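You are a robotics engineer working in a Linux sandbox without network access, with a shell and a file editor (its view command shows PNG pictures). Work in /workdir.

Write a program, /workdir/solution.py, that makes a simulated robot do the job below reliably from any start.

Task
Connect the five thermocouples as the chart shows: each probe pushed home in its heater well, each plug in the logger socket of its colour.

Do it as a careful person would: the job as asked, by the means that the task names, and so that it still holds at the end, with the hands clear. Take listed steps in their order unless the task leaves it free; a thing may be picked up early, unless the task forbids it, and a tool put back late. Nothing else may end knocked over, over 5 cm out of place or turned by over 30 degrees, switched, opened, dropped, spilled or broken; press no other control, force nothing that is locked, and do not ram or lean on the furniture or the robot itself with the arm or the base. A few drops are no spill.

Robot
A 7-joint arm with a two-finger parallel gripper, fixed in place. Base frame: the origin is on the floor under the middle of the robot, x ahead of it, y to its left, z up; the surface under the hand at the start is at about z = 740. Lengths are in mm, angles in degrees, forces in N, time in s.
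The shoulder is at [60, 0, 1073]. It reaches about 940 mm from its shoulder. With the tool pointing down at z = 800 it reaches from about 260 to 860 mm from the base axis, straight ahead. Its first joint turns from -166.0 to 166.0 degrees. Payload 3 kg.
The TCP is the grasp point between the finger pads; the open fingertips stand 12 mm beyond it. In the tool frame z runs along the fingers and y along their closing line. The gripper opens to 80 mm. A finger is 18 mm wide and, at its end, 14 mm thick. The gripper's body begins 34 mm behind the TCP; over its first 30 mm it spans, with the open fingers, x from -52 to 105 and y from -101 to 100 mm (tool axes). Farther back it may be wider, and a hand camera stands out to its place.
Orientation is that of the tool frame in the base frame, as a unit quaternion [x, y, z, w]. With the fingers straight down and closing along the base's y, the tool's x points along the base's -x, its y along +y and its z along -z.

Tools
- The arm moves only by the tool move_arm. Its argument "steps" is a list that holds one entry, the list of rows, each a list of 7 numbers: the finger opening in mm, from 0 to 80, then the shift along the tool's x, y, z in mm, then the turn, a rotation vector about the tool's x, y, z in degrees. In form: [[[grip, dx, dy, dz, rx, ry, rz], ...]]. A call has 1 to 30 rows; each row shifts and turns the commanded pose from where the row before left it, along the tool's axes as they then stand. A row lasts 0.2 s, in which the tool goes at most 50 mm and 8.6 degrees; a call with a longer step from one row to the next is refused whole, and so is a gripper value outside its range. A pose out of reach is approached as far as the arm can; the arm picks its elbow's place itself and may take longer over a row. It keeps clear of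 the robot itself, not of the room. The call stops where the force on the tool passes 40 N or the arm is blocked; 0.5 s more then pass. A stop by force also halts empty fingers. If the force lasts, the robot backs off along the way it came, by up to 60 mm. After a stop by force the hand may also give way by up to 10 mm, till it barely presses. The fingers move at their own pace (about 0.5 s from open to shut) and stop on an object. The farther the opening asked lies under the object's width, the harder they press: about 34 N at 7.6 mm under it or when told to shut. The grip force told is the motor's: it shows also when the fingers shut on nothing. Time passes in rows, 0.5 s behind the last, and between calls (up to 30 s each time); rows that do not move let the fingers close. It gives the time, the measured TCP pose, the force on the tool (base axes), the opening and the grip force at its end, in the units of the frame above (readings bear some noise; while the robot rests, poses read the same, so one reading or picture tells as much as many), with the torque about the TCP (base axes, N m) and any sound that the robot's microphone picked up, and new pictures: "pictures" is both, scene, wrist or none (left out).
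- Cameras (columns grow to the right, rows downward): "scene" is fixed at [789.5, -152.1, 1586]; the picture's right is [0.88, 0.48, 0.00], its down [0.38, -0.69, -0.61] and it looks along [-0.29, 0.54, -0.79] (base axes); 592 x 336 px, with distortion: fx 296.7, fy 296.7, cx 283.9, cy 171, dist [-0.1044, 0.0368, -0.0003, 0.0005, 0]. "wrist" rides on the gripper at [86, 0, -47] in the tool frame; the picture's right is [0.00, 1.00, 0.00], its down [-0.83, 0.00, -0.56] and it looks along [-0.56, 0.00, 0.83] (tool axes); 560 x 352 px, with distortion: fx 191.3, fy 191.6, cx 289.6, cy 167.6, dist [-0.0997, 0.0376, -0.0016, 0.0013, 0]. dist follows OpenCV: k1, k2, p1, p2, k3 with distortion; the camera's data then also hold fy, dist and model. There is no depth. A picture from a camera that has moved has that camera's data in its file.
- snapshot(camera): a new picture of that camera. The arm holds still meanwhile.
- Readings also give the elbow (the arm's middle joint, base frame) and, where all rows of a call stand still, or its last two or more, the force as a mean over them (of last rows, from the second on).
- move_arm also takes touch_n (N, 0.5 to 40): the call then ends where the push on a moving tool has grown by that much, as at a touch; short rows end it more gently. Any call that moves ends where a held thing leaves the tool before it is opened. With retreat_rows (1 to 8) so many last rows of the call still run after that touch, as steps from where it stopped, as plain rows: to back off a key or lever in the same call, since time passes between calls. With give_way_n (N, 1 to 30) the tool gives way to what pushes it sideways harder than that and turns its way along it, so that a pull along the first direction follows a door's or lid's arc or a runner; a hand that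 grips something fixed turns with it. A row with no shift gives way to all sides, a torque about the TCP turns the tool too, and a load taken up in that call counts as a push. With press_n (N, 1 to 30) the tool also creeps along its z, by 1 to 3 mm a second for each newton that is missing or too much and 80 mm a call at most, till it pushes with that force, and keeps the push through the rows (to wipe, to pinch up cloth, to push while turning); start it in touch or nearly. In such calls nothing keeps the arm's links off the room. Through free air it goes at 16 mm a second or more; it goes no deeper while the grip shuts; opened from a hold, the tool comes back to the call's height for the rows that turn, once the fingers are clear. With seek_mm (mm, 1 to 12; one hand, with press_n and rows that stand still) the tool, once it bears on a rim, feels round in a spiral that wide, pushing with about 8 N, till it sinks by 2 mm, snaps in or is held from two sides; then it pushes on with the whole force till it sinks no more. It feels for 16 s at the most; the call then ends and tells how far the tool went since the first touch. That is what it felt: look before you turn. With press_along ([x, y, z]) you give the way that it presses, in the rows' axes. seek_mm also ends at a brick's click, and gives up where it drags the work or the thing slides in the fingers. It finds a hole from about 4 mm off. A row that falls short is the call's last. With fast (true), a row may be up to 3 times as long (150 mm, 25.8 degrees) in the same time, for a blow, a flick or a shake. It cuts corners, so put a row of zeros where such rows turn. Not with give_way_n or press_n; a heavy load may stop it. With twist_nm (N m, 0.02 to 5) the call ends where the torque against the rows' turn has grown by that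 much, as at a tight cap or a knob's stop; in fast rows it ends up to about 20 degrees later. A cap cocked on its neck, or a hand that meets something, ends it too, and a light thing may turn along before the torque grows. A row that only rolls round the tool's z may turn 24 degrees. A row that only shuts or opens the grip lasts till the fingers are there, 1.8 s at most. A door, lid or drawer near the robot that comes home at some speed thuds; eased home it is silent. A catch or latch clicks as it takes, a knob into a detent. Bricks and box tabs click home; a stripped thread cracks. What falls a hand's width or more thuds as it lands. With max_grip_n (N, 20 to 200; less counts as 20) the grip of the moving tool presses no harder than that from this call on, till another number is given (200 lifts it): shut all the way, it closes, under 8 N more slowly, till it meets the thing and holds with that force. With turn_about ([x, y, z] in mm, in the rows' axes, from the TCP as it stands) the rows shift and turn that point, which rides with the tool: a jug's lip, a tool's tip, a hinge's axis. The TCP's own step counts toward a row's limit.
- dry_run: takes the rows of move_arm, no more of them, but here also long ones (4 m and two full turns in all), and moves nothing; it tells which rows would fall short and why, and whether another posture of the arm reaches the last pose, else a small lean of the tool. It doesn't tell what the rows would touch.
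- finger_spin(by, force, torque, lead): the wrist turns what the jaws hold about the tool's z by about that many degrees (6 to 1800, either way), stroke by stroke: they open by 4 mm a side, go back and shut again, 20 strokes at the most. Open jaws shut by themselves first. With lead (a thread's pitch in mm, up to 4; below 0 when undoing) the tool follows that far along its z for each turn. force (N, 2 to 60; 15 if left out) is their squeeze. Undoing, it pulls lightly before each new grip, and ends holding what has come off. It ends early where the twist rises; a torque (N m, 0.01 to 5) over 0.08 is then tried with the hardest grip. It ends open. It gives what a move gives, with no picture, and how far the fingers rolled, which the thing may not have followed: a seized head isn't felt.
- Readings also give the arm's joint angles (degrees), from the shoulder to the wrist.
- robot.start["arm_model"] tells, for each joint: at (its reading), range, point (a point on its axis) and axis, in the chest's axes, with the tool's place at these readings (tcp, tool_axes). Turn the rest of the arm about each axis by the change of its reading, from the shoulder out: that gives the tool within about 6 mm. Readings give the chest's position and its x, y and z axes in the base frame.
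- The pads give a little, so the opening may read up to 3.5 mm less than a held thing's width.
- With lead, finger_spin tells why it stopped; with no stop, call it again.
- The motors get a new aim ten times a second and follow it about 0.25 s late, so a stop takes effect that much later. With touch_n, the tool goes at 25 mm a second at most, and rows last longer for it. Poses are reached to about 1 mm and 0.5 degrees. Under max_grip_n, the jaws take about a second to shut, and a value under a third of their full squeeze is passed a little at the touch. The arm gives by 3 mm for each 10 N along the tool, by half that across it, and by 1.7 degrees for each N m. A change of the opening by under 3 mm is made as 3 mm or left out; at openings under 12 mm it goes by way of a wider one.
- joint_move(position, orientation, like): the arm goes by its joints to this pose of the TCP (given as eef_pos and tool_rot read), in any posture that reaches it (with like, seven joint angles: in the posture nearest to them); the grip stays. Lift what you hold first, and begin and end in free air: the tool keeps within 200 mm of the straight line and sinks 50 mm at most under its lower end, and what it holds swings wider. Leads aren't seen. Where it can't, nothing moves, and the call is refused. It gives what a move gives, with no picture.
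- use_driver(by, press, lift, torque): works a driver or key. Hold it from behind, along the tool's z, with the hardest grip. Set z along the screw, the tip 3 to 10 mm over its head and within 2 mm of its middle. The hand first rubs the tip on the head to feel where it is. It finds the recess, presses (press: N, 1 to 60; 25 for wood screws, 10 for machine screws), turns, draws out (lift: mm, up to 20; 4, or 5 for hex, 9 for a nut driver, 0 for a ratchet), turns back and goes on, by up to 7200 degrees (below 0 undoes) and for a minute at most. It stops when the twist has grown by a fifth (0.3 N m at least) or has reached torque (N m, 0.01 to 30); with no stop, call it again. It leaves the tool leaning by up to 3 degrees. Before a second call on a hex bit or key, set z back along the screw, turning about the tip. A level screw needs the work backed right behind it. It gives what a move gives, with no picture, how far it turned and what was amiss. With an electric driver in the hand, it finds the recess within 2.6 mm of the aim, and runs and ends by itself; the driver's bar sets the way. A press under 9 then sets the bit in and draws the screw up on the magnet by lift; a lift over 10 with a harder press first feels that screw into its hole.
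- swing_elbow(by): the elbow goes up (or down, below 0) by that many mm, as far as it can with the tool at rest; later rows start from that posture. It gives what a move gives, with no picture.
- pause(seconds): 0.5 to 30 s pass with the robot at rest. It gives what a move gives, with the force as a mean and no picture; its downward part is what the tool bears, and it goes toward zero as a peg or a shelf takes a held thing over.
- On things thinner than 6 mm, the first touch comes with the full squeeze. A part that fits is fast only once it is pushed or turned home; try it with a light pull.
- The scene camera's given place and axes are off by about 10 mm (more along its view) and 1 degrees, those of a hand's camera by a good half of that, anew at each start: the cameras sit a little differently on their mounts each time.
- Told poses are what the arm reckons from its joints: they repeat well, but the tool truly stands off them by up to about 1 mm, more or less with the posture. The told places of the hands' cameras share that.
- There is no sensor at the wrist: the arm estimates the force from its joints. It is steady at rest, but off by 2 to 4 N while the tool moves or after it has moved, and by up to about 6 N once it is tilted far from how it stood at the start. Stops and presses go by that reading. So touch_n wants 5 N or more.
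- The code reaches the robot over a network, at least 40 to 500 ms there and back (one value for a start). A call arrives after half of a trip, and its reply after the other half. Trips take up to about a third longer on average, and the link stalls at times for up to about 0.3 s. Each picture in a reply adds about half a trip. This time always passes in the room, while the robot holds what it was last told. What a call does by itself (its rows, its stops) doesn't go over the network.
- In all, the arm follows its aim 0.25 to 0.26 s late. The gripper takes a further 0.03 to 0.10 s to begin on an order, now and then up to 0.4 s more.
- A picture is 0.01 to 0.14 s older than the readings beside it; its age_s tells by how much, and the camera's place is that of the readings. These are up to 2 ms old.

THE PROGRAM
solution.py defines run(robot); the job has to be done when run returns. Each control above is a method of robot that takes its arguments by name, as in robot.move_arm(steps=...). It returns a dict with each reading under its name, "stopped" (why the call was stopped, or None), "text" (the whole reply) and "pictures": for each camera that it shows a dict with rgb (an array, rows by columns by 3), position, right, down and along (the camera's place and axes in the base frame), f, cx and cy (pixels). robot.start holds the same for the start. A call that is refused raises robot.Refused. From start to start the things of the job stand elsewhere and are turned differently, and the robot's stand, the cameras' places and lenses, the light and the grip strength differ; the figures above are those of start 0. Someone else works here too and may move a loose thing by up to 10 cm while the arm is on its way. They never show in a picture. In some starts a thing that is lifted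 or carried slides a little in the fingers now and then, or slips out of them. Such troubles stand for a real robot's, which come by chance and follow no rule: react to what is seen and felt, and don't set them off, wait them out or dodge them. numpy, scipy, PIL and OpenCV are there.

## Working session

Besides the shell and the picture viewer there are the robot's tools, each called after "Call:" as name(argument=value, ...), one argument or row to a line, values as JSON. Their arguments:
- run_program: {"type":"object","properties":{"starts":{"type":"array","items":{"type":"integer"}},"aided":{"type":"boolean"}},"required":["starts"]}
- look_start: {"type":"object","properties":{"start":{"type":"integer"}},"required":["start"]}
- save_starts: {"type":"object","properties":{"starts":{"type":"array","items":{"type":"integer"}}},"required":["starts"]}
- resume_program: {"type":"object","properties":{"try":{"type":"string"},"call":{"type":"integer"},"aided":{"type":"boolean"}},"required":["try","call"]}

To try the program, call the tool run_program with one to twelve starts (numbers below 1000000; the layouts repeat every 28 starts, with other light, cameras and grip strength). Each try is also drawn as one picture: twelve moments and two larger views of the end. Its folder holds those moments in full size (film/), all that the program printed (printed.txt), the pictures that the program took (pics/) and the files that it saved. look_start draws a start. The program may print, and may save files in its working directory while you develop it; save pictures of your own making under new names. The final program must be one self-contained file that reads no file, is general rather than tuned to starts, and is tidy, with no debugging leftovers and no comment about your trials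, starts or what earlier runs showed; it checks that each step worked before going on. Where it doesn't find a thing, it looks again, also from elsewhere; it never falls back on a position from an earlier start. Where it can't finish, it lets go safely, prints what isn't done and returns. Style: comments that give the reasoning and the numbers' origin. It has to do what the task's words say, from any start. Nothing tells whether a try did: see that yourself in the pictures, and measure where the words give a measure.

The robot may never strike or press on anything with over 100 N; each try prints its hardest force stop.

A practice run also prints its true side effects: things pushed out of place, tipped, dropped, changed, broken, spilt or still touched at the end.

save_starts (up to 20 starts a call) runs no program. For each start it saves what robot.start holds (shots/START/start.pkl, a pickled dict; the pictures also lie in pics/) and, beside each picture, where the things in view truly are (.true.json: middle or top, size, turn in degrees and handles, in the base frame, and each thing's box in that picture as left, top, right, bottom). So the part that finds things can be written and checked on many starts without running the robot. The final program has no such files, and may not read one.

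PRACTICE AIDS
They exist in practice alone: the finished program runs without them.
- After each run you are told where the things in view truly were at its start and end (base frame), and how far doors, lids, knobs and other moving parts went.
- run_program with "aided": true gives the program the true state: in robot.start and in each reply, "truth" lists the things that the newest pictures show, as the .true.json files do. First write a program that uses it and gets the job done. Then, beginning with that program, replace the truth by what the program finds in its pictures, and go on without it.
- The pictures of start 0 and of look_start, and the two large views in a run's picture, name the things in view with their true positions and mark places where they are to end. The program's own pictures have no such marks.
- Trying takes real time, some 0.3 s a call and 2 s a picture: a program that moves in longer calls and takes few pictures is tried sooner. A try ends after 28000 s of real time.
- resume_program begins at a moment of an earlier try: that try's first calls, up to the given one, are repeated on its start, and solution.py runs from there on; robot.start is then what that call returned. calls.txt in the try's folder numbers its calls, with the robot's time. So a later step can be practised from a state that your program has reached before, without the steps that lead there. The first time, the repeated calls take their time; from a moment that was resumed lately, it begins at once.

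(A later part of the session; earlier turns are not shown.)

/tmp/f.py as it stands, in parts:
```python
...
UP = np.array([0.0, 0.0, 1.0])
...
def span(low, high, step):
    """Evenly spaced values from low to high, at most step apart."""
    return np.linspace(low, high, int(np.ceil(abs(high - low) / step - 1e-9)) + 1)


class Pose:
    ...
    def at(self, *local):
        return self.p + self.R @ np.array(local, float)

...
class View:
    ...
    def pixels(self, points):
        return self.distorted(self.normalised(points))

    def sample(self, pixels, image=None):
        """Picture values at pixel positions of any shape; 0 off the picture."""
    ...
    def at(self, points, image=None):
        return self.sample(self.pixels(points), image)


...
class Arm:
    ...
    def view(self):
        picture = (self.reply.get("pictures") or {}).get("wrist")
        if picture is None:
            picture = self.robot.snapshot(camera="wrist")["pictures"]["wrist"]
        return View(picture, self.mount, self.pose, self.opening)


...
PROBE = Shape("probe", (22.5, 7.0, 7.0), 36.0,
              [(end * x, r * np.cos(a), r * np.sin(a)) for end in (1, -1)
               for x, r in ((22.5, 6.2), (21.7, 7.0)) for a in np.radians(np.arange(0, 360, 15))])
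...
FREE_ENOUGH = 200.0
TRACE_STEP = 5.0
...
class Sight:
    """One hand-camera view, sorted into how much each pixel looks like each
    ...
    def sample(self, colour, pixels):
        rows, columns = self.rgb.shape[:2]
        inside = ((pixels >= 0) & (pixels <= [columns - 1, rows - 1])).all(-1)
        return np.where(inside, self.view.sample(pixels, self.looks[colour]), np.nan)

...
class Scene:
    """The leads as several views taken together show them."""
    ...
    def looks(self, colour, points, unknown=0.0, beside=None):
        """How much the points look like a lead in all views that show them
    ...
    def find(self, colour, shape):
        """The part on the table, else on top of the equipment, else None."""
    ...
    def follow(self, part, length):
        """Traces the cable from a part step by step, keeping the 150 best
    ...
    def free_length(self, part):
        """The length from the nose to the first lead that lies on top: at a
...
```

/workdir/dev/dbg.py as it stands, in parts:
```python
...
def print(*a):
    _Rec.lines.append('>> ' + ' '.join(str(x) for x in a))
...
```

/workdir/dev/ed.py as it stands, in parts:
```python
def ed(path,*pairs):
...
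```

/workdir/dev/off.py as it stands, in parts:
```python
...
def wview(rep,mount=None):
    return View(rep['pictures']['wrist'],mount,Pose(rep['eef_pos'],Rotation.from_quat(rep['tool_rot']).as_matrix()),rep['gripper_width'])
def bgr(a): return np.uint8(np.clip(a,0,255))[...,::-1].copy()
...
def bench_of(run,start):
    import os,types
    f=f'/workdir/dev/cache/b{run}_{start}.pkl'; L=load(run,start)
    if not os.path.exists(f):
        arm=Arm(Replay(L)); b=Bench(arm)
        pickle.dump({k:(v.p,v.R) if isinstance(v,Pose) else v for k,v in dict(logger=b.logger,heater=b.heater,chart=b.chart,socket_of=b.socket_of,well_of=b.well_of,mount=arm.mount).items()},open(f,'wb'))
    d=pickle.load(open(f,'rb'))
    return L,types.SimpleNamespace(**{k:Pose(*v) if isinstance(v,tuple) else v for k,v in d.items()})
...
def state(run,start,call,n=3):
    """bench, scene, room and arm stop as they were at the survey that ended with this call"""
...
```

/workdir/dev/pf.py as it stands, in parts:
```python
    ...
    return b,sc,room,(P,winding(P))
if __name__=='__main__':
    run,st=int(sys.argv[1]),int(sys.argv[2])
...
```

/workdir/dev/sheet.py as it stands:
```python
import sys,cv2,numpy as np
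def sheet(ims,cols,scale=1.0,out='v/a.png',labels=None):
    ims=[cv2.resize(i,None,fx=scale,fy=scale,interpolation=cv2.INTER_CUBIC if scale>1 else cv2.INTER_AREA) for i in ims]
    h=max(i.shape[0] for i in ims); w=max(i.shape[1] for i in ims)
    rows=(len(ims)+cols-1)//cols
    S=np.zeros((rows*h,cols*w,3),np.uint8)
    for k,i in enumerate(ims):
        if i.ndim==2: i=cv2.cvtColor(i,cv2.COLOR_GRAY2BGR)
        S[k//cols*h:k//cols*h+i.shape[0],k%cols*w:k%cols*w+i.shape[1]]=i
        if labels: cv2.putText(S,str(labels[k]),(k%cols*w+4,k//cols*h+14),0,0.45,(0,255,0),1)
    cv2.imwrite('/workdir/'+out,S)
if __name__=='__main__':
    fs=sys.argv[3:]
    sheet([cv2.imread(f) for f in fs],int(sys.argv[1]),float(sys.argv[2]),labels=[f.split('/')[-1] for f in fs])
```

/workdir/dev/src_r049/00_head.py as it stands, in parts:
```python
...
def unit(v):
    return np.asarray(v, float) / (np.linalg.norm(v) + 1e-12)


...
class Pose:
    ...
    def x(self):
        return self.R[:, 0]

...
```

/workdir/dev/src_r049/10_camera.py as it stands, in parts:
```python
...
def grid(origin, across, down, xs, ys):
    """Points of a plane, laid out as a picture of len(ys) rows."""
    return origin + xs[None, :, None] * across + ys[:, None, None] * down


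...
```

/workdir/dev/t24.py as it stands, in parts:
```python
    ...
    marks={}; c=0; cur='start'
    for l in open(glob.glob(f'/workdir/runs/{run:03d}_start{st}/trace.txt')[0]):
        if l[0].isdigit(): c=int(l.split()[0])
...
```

View /workdir/v/a.png

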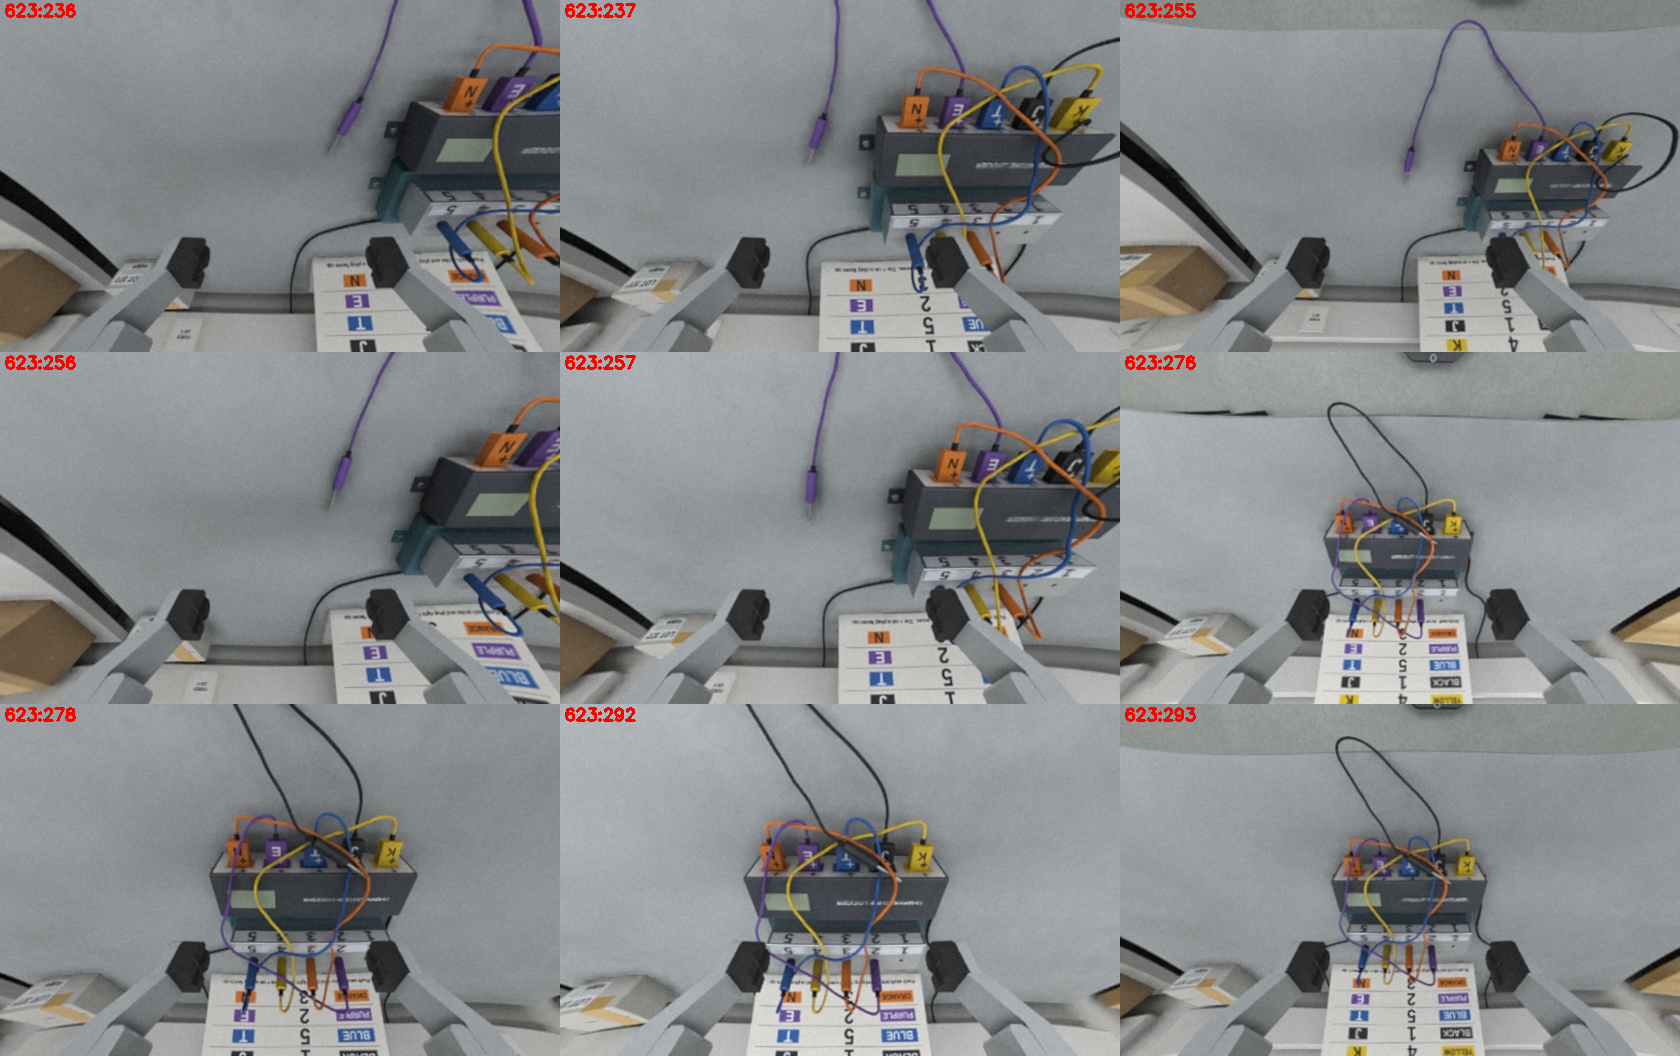

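```bash
cd /workdir/dev; rm -f ../v/a.png; sed -n '/^def state/,$p' off.py; cat > cr.py <<'E'
from off import *
def strips(sc,part):
    cable,seen=sc.follow(part,200)
    st=span(0,len(cable)-1,0.1)
    line=np.stack([np.interp(st,np.arange(len(cable)),c) for c in cable.T],1)
    d=np.gradient(cv2.GaussianBlur(line,(1,0),sigmaX=1e-3,sigmaY=8),axis=0); left=np.cross(UP,d); left/=np.linalg.norm(left,axis=1,keepdims=True)
    P=line[None]+span(-12,12,0.5)[:,None,None]*left[None]
    return [np.hstack([bgr(s.view.at(P)),np.uint8(255*np.nan_to_num(s.sample(part.colour,s.view.pixels(P))))[...,None].repeat(3,2),np.uint8(255*np.nan_to_num(s.sample('black',s.view.pixels(P))))[...,None].repeat(3,2)]) for s in sc.sights]
if __name__=='__main__':
    ims=[]
    for a in sys.argv[1:]:
        run,st,call,col=a.split(':'); r=state(int(run),int(st),int(call)); sc=[x for x in r if isinstance(x,Scene)][0]
        p=sc.find(col,PROBE); print(a,sc.free_length(p)); S=np.vstack(strips(sc,p)); cv2.putText(S,a,(200,12),0,.4,(0,0,255),1); ims+= [S,S[:4]*0+255]
    im=np.vstack(ims); cv2.imwrite('/workdir/v/a.png',cv2.resize(im,None,fx=1.4,fy=1.4))
E
python3 cr.py 49:623:204:orange 49:623:111:orange 40:539:202:orange 40:567:219:orange 49:623:165:yellow 49:536:222:blue
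```

```text
def state(run,start,call,n=3):
    """bench, scene, room and arm stop as they were at the survey that ended with this call"""
    import re
    L,b=bench_of(run,start)
    idx=[i for i in range(call+1) if (L[i][2].get('pictures') or {}).get('wrist') and not (i+1<=call and L[i+1][0]=='joint_move')][-n:]
    sc=Scene([Sight(wview(L[i][2],b.mount),b) for i in idx],b); room=Room(b); k=None; c=0
    for l in open(glob.glob(f'/workdir/runs/{int(run):03d}_start{start}/trace.txt')[0]):
        if l[0].isdigit(): c=int(l.split()[0])
        if c>call: break
        if l.startswith('>> =='): w=l.split(); k=(w[2],PLUG if w[3]=='plug' else PROBE)
        if l.startswith('>> pushed') and 'snap' in l: room.seated[k]=room.seat(*k)
    for key in itertools.product(COLOURS,(PLUG,PROBE)):
        if key not in room.seated:
            p=sc.find(*key)
            if p: room.loose[key]=p
    P=pose_of(L[idx[-1]][2])
    return L,b,sc,room,(P,winding(P)),room.loose.get(k)
49:623:204:orange 200.0
49:623:111:orange 200.0
40:539:202:orange 200.0
40:567:219:orange 200.0
49:623:165:yellow 168.0
49:536:222:blue 200.0
```

View /workdir/v/a.png

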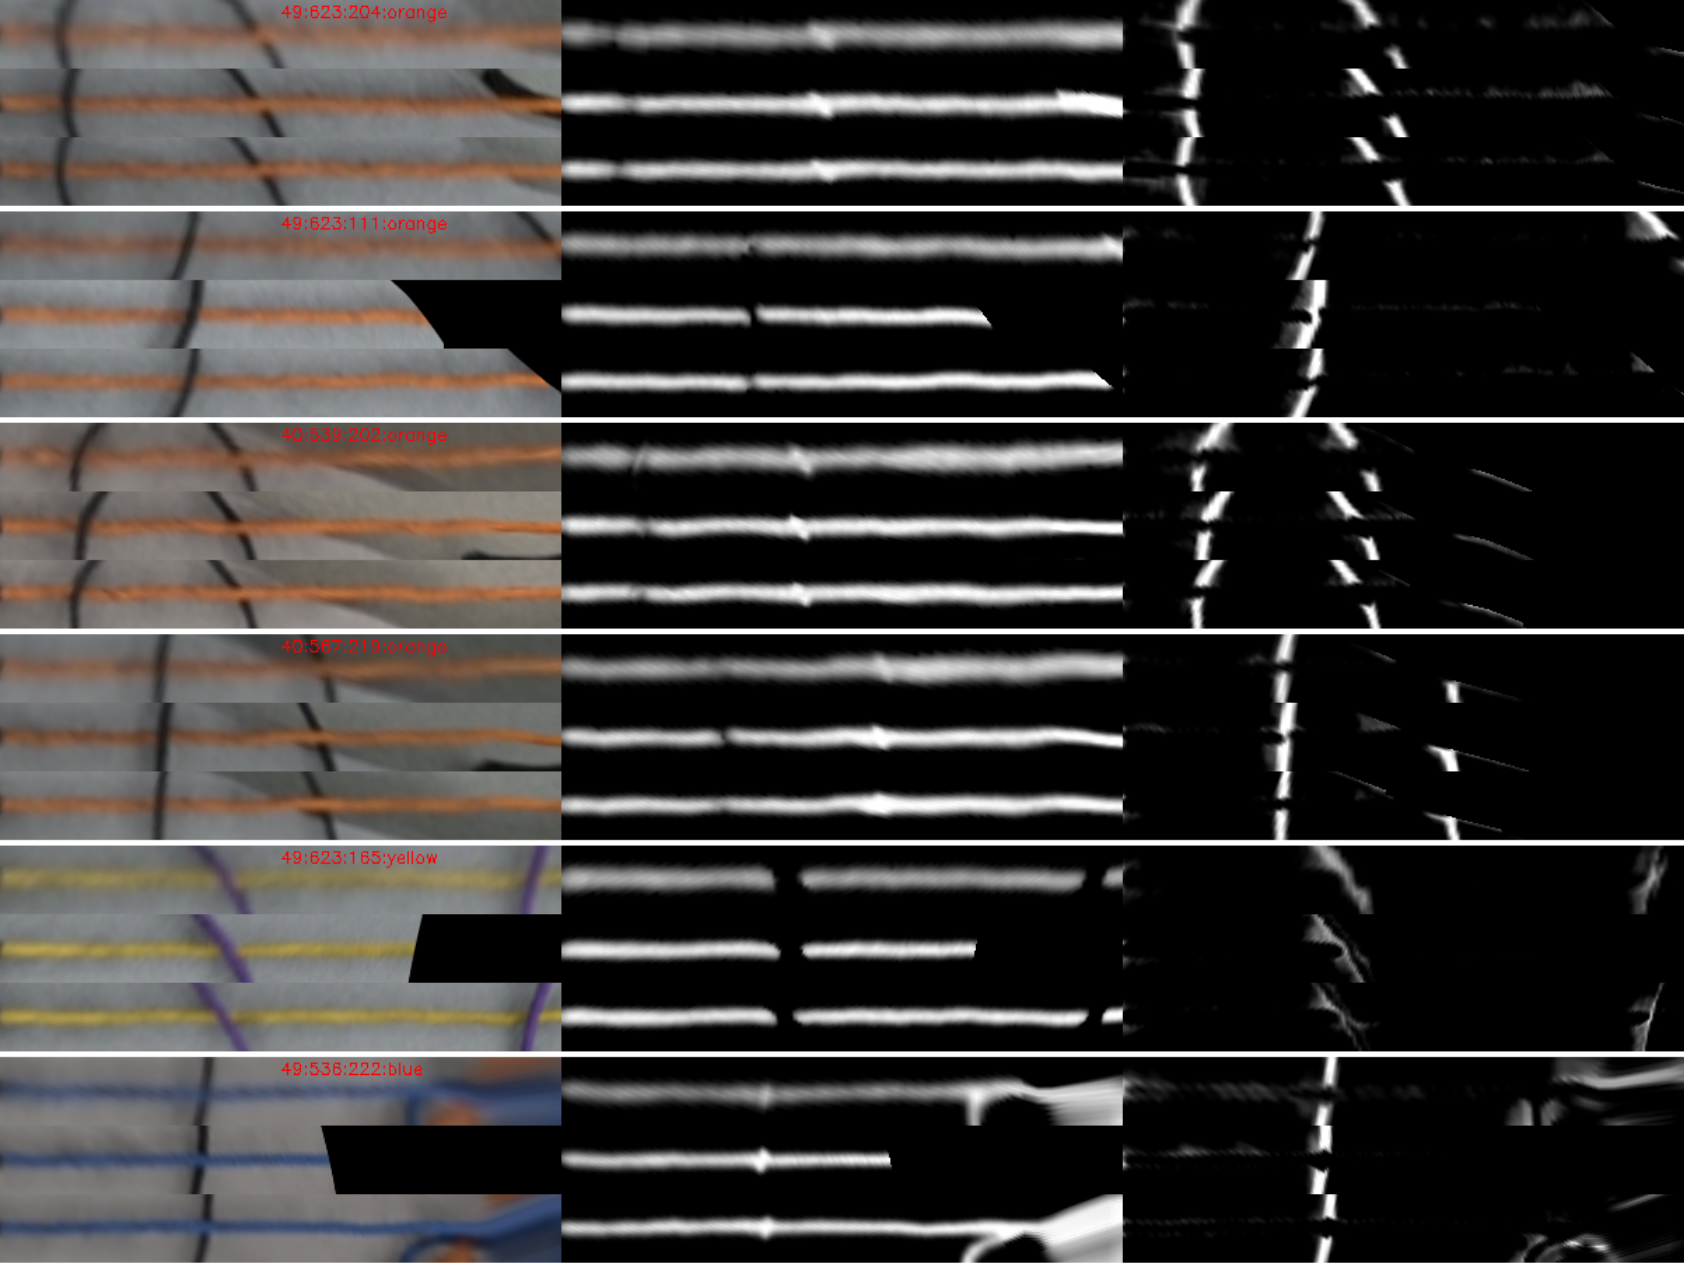

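```bash
cd /workdir/dev; grep -n "^import\|^from" ../src/00_head.py; grep -n "def at" -A12 ../src/10_camera.py; python3 - <<'E'
from ed import ed
ed('40','''        cable, _ = self.follow(part, FREE_ENOUGH - len(xs))
        stations = span(0, len(cable) - 1, 0.2)
        line = np.r_[ridge, np.stack([np.interp(stations, np.arange(len(cable)), c) for c in cable.T], 1) + UP]
''','''        line = np.r_[ridge, self.crest(part, FREE_ENOUGH - len(xs))]
''','''    def free_length(self, part):
''','''    def crest(self, part, length):
        """A point for each millimetre along the top of a part's cable."""
        cable, _ = self.follow(part, length)
        stations = span(0, len(cable) - 1, 1 / TRACE_STEP)
        return np.stack([np.interp(stations, np.arange(len(cable)), c) for c in cable.T], 1) + UP

    def under_black(self, part):
        """Whether the black lead lies on a part's cable. Colour is blurred more
        than brightness, so it shows only as a dark gap with black on both sides."""
        line = self.crest(part, FREE_ENOUGH)
        bright = np.array([s.view.at(line[None], s.rgb)[0].max(-1) for s in self.sights])
        bright[np.isnan([s.sample("black", s.view.pixels(line)) for s in self.sights])] = 0
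        bright = bright.sum(0) + 1e-3
        for i in range(12, len(line) - 9):
            along = unit(line[i + 8] - line[i - 8])
            gap = bright[i] / min(bright[i - 8], bright[i + 8])
            if gap < 0.85:
                flanks = self.looks("black", grid(line[i], np.cross(UP, along), along, np.array([-7, 7]), span(-9, 9, 1)))
                yield i, round(gap, 2), round(flanks.max(0).min(), 2), round(self.looks(part.colour, line[[i - 8, i + 8]]).min(), 2)

    def free_length(self, part):
''')
E
cat > ub.py <<'E'
from off import *
import re
for a in sys.argv[1:]:
    run,st=map(int,a.split(':')); L,b=bench_of(run,st); c=0; black=False
    for l in open(glob.glob(f'/workdir/runs/{run:03d}_start{st}/trace.txt')[0]):
        if l[0].isdigit(): c=int(l.split()[0])
        w=l.split()
        if l.startswith('>> ==') and w[3]=='probe':
            if w[2]=='black': continue
            idx=[i for i in range(c+1) if (L[i][2].get('pictures') or {}).get('wrist') and not (i+1<=c and L[i+1][0]=='joint_move')][-3:]
            sc=Scene([Sight(wview(L[i][2],b.mount),b) for i in idx],b); p=sc.find(w[2],PROBE)
            r=list(sc.under_black(p)) if p else []
            r=[x for x in r if x[2]>0.2]
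            if r: print(run,st,c,w[2],[float(x) for x in min(r,key=lambda x:x[1])],flush=True)
    del L
E
(timeout 560 python3 ub.py 49:623 49:508 49:536 49:520 49:552 49:525 49:527 40:539 40:567 > /tmp/u1 2>&1 &) ; timeout 560 python3 ub.py 49:556 49:530 49:531 49:513 49:515 40:595 40:512 40:517 40:521 > /tmp/u2 2>&1; sleep 10; cat /tmp/u1 /tmp/u2
```

```text
5:import itertools
7:import cv2
8:import numpy as np
9:from scipy.optimize import least_squares, linear_sum_assignment
10:from scipy.spatial import cKDTree
11:from scipy.spatial.transform import Rotation
46:    def at(self, points, image=None):
47-        return self.sample(self.pixels(points), image)
48-
49-
50-def grid(origin, across, down, xs, ys):
51-    """Points of a plane, laid out as a picture of len(ys) rows."""
52-    return origin + xs[None, :, None] * across + ys[:, None, None] * down
53-
54-
55-def hue_and_chroma(rgb):
56-    """Hue, and the spread of the channels. Mixing with grey keeps the hue."""
57-    flat = np.ascontiguousarray(rgb, np.float32).reshape(-1, 1, 3)
58-    hue = cv2.cvtColor(flat, cv2.COLOR_RGB2HSV)[..., 0].reshape(rgb.shape[:-1])
49 623 165 yellow [188.0, 0.550000011920929, 0.26, 0.75]
49 623 204 orange [21.0, 0.5899999737739563, 0.91, 0.67]
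49 536 243 blue [68.0, 0.46000000834465027, 0.91, 0.0]
40 539 163 yellow [73.0, 0.5899999737739563, 0.28, 0.73]
40 539 202 orange [28.0, 0.4699999988079071, 0.93, 0.75]
40 567 180 yellow [75.0, 0.6000000238418579, 0.22, 0.75]
40 567 219 orange [57.0, 0.46000000834465027, 0.97, 0.71]
49 556 246 orange [147.0, 0.49000000953674316, 0.92, 0.56]
40 595 156 yellow [77.0, 0.6600000262260437, 0.35, 0.68]
40 595 209 orange [88.0, 0.46000000834465027, 0.89, 0.78]
40 595 227 orange [95.0, 0.550000011920929, 0.82, 0.66]
40 595 247 orange [128.0, 0.6000000238418579, 0.59, 0.69]
40 517 215 orange [168.0, 0.8299999833106995, 0.99, 0.75]
```

```bash
cd /workdir; ls; wc -l src/*.py; diff -r src dev/src_r049
```

```text
dev
pics
runs
shots
solution.py
src
start0
v
   143 src/00_head.py
   109 src/10_camera.py
   118 src/20_arm.py
   271 src/30_bench.py
    92 src/35_room.py
   406 src/40_leads.py
   392 src/50_plan.py
   593 src/60_job.py
  2124 total
diff -r src/40_leads.py dev/src_r049/40_leads.py
373,392d372
<     def crest(self, part, length):
<         """A point for each millimetre along the top of a part's cable."""
<         cable, _ = self.follow(part, length)
<         stations = span(0, len(cable) - 1, 1 / TRACE_STEP)
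<         return np.stack([np.interp(stations, np.arange(len(cable)), c) for c in cable.T], 1) + UP
< 
<     def under_black(self, part):
<         """Whether the black lead lies on a part's cable. Colour is blurred more
<         than brightness, so it shows only as a dark gap with black on both sides."""
<         line = self.crest(part, FREE_ENOUGH)
<         bright = np.array([s.view.at(line[None], s.rgb)[0].max(-1) for s in self.sights])
<         bright[np.isnan([s.sample("black", s.view.pixels(line)) for s in self.sights])] = 0
<         bright = bright.sum(0) + 1e-3
<         for i in range(12, len(line) - 9):
<             along = unit(line[i + 8] - line[i - 8])
<             gap = bright[i] / min(bright[i - 8], bright[i + 8])
<             if gap < 0.85:
<                 flanks = self.looks("black", grid(line[i], np.cross(UP, along), along, np.array([-7, 7]), span(-9, 9, 1)))
<                 yield i, round(gap, 2), round(flanks.max(0).min(), 2), round(self.looks(part.colour, line[[i - 8, i + 8]]).min(), 2)
< 
399c379,381
<         line = np.r_[ridge, self.crest(part, FREE_ENOUGH - len(xs))]
---
>         cable, _ = self.follow(part, FREE_ENOUGH - len(xs))
>         stations = span(0, len(cable) - 1, 0.2)
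>         line = np.r_[ridge, np.stack([np.interp(stations, np.arange(len(cable)), c) for c in cable.T], 1) + UP]
```

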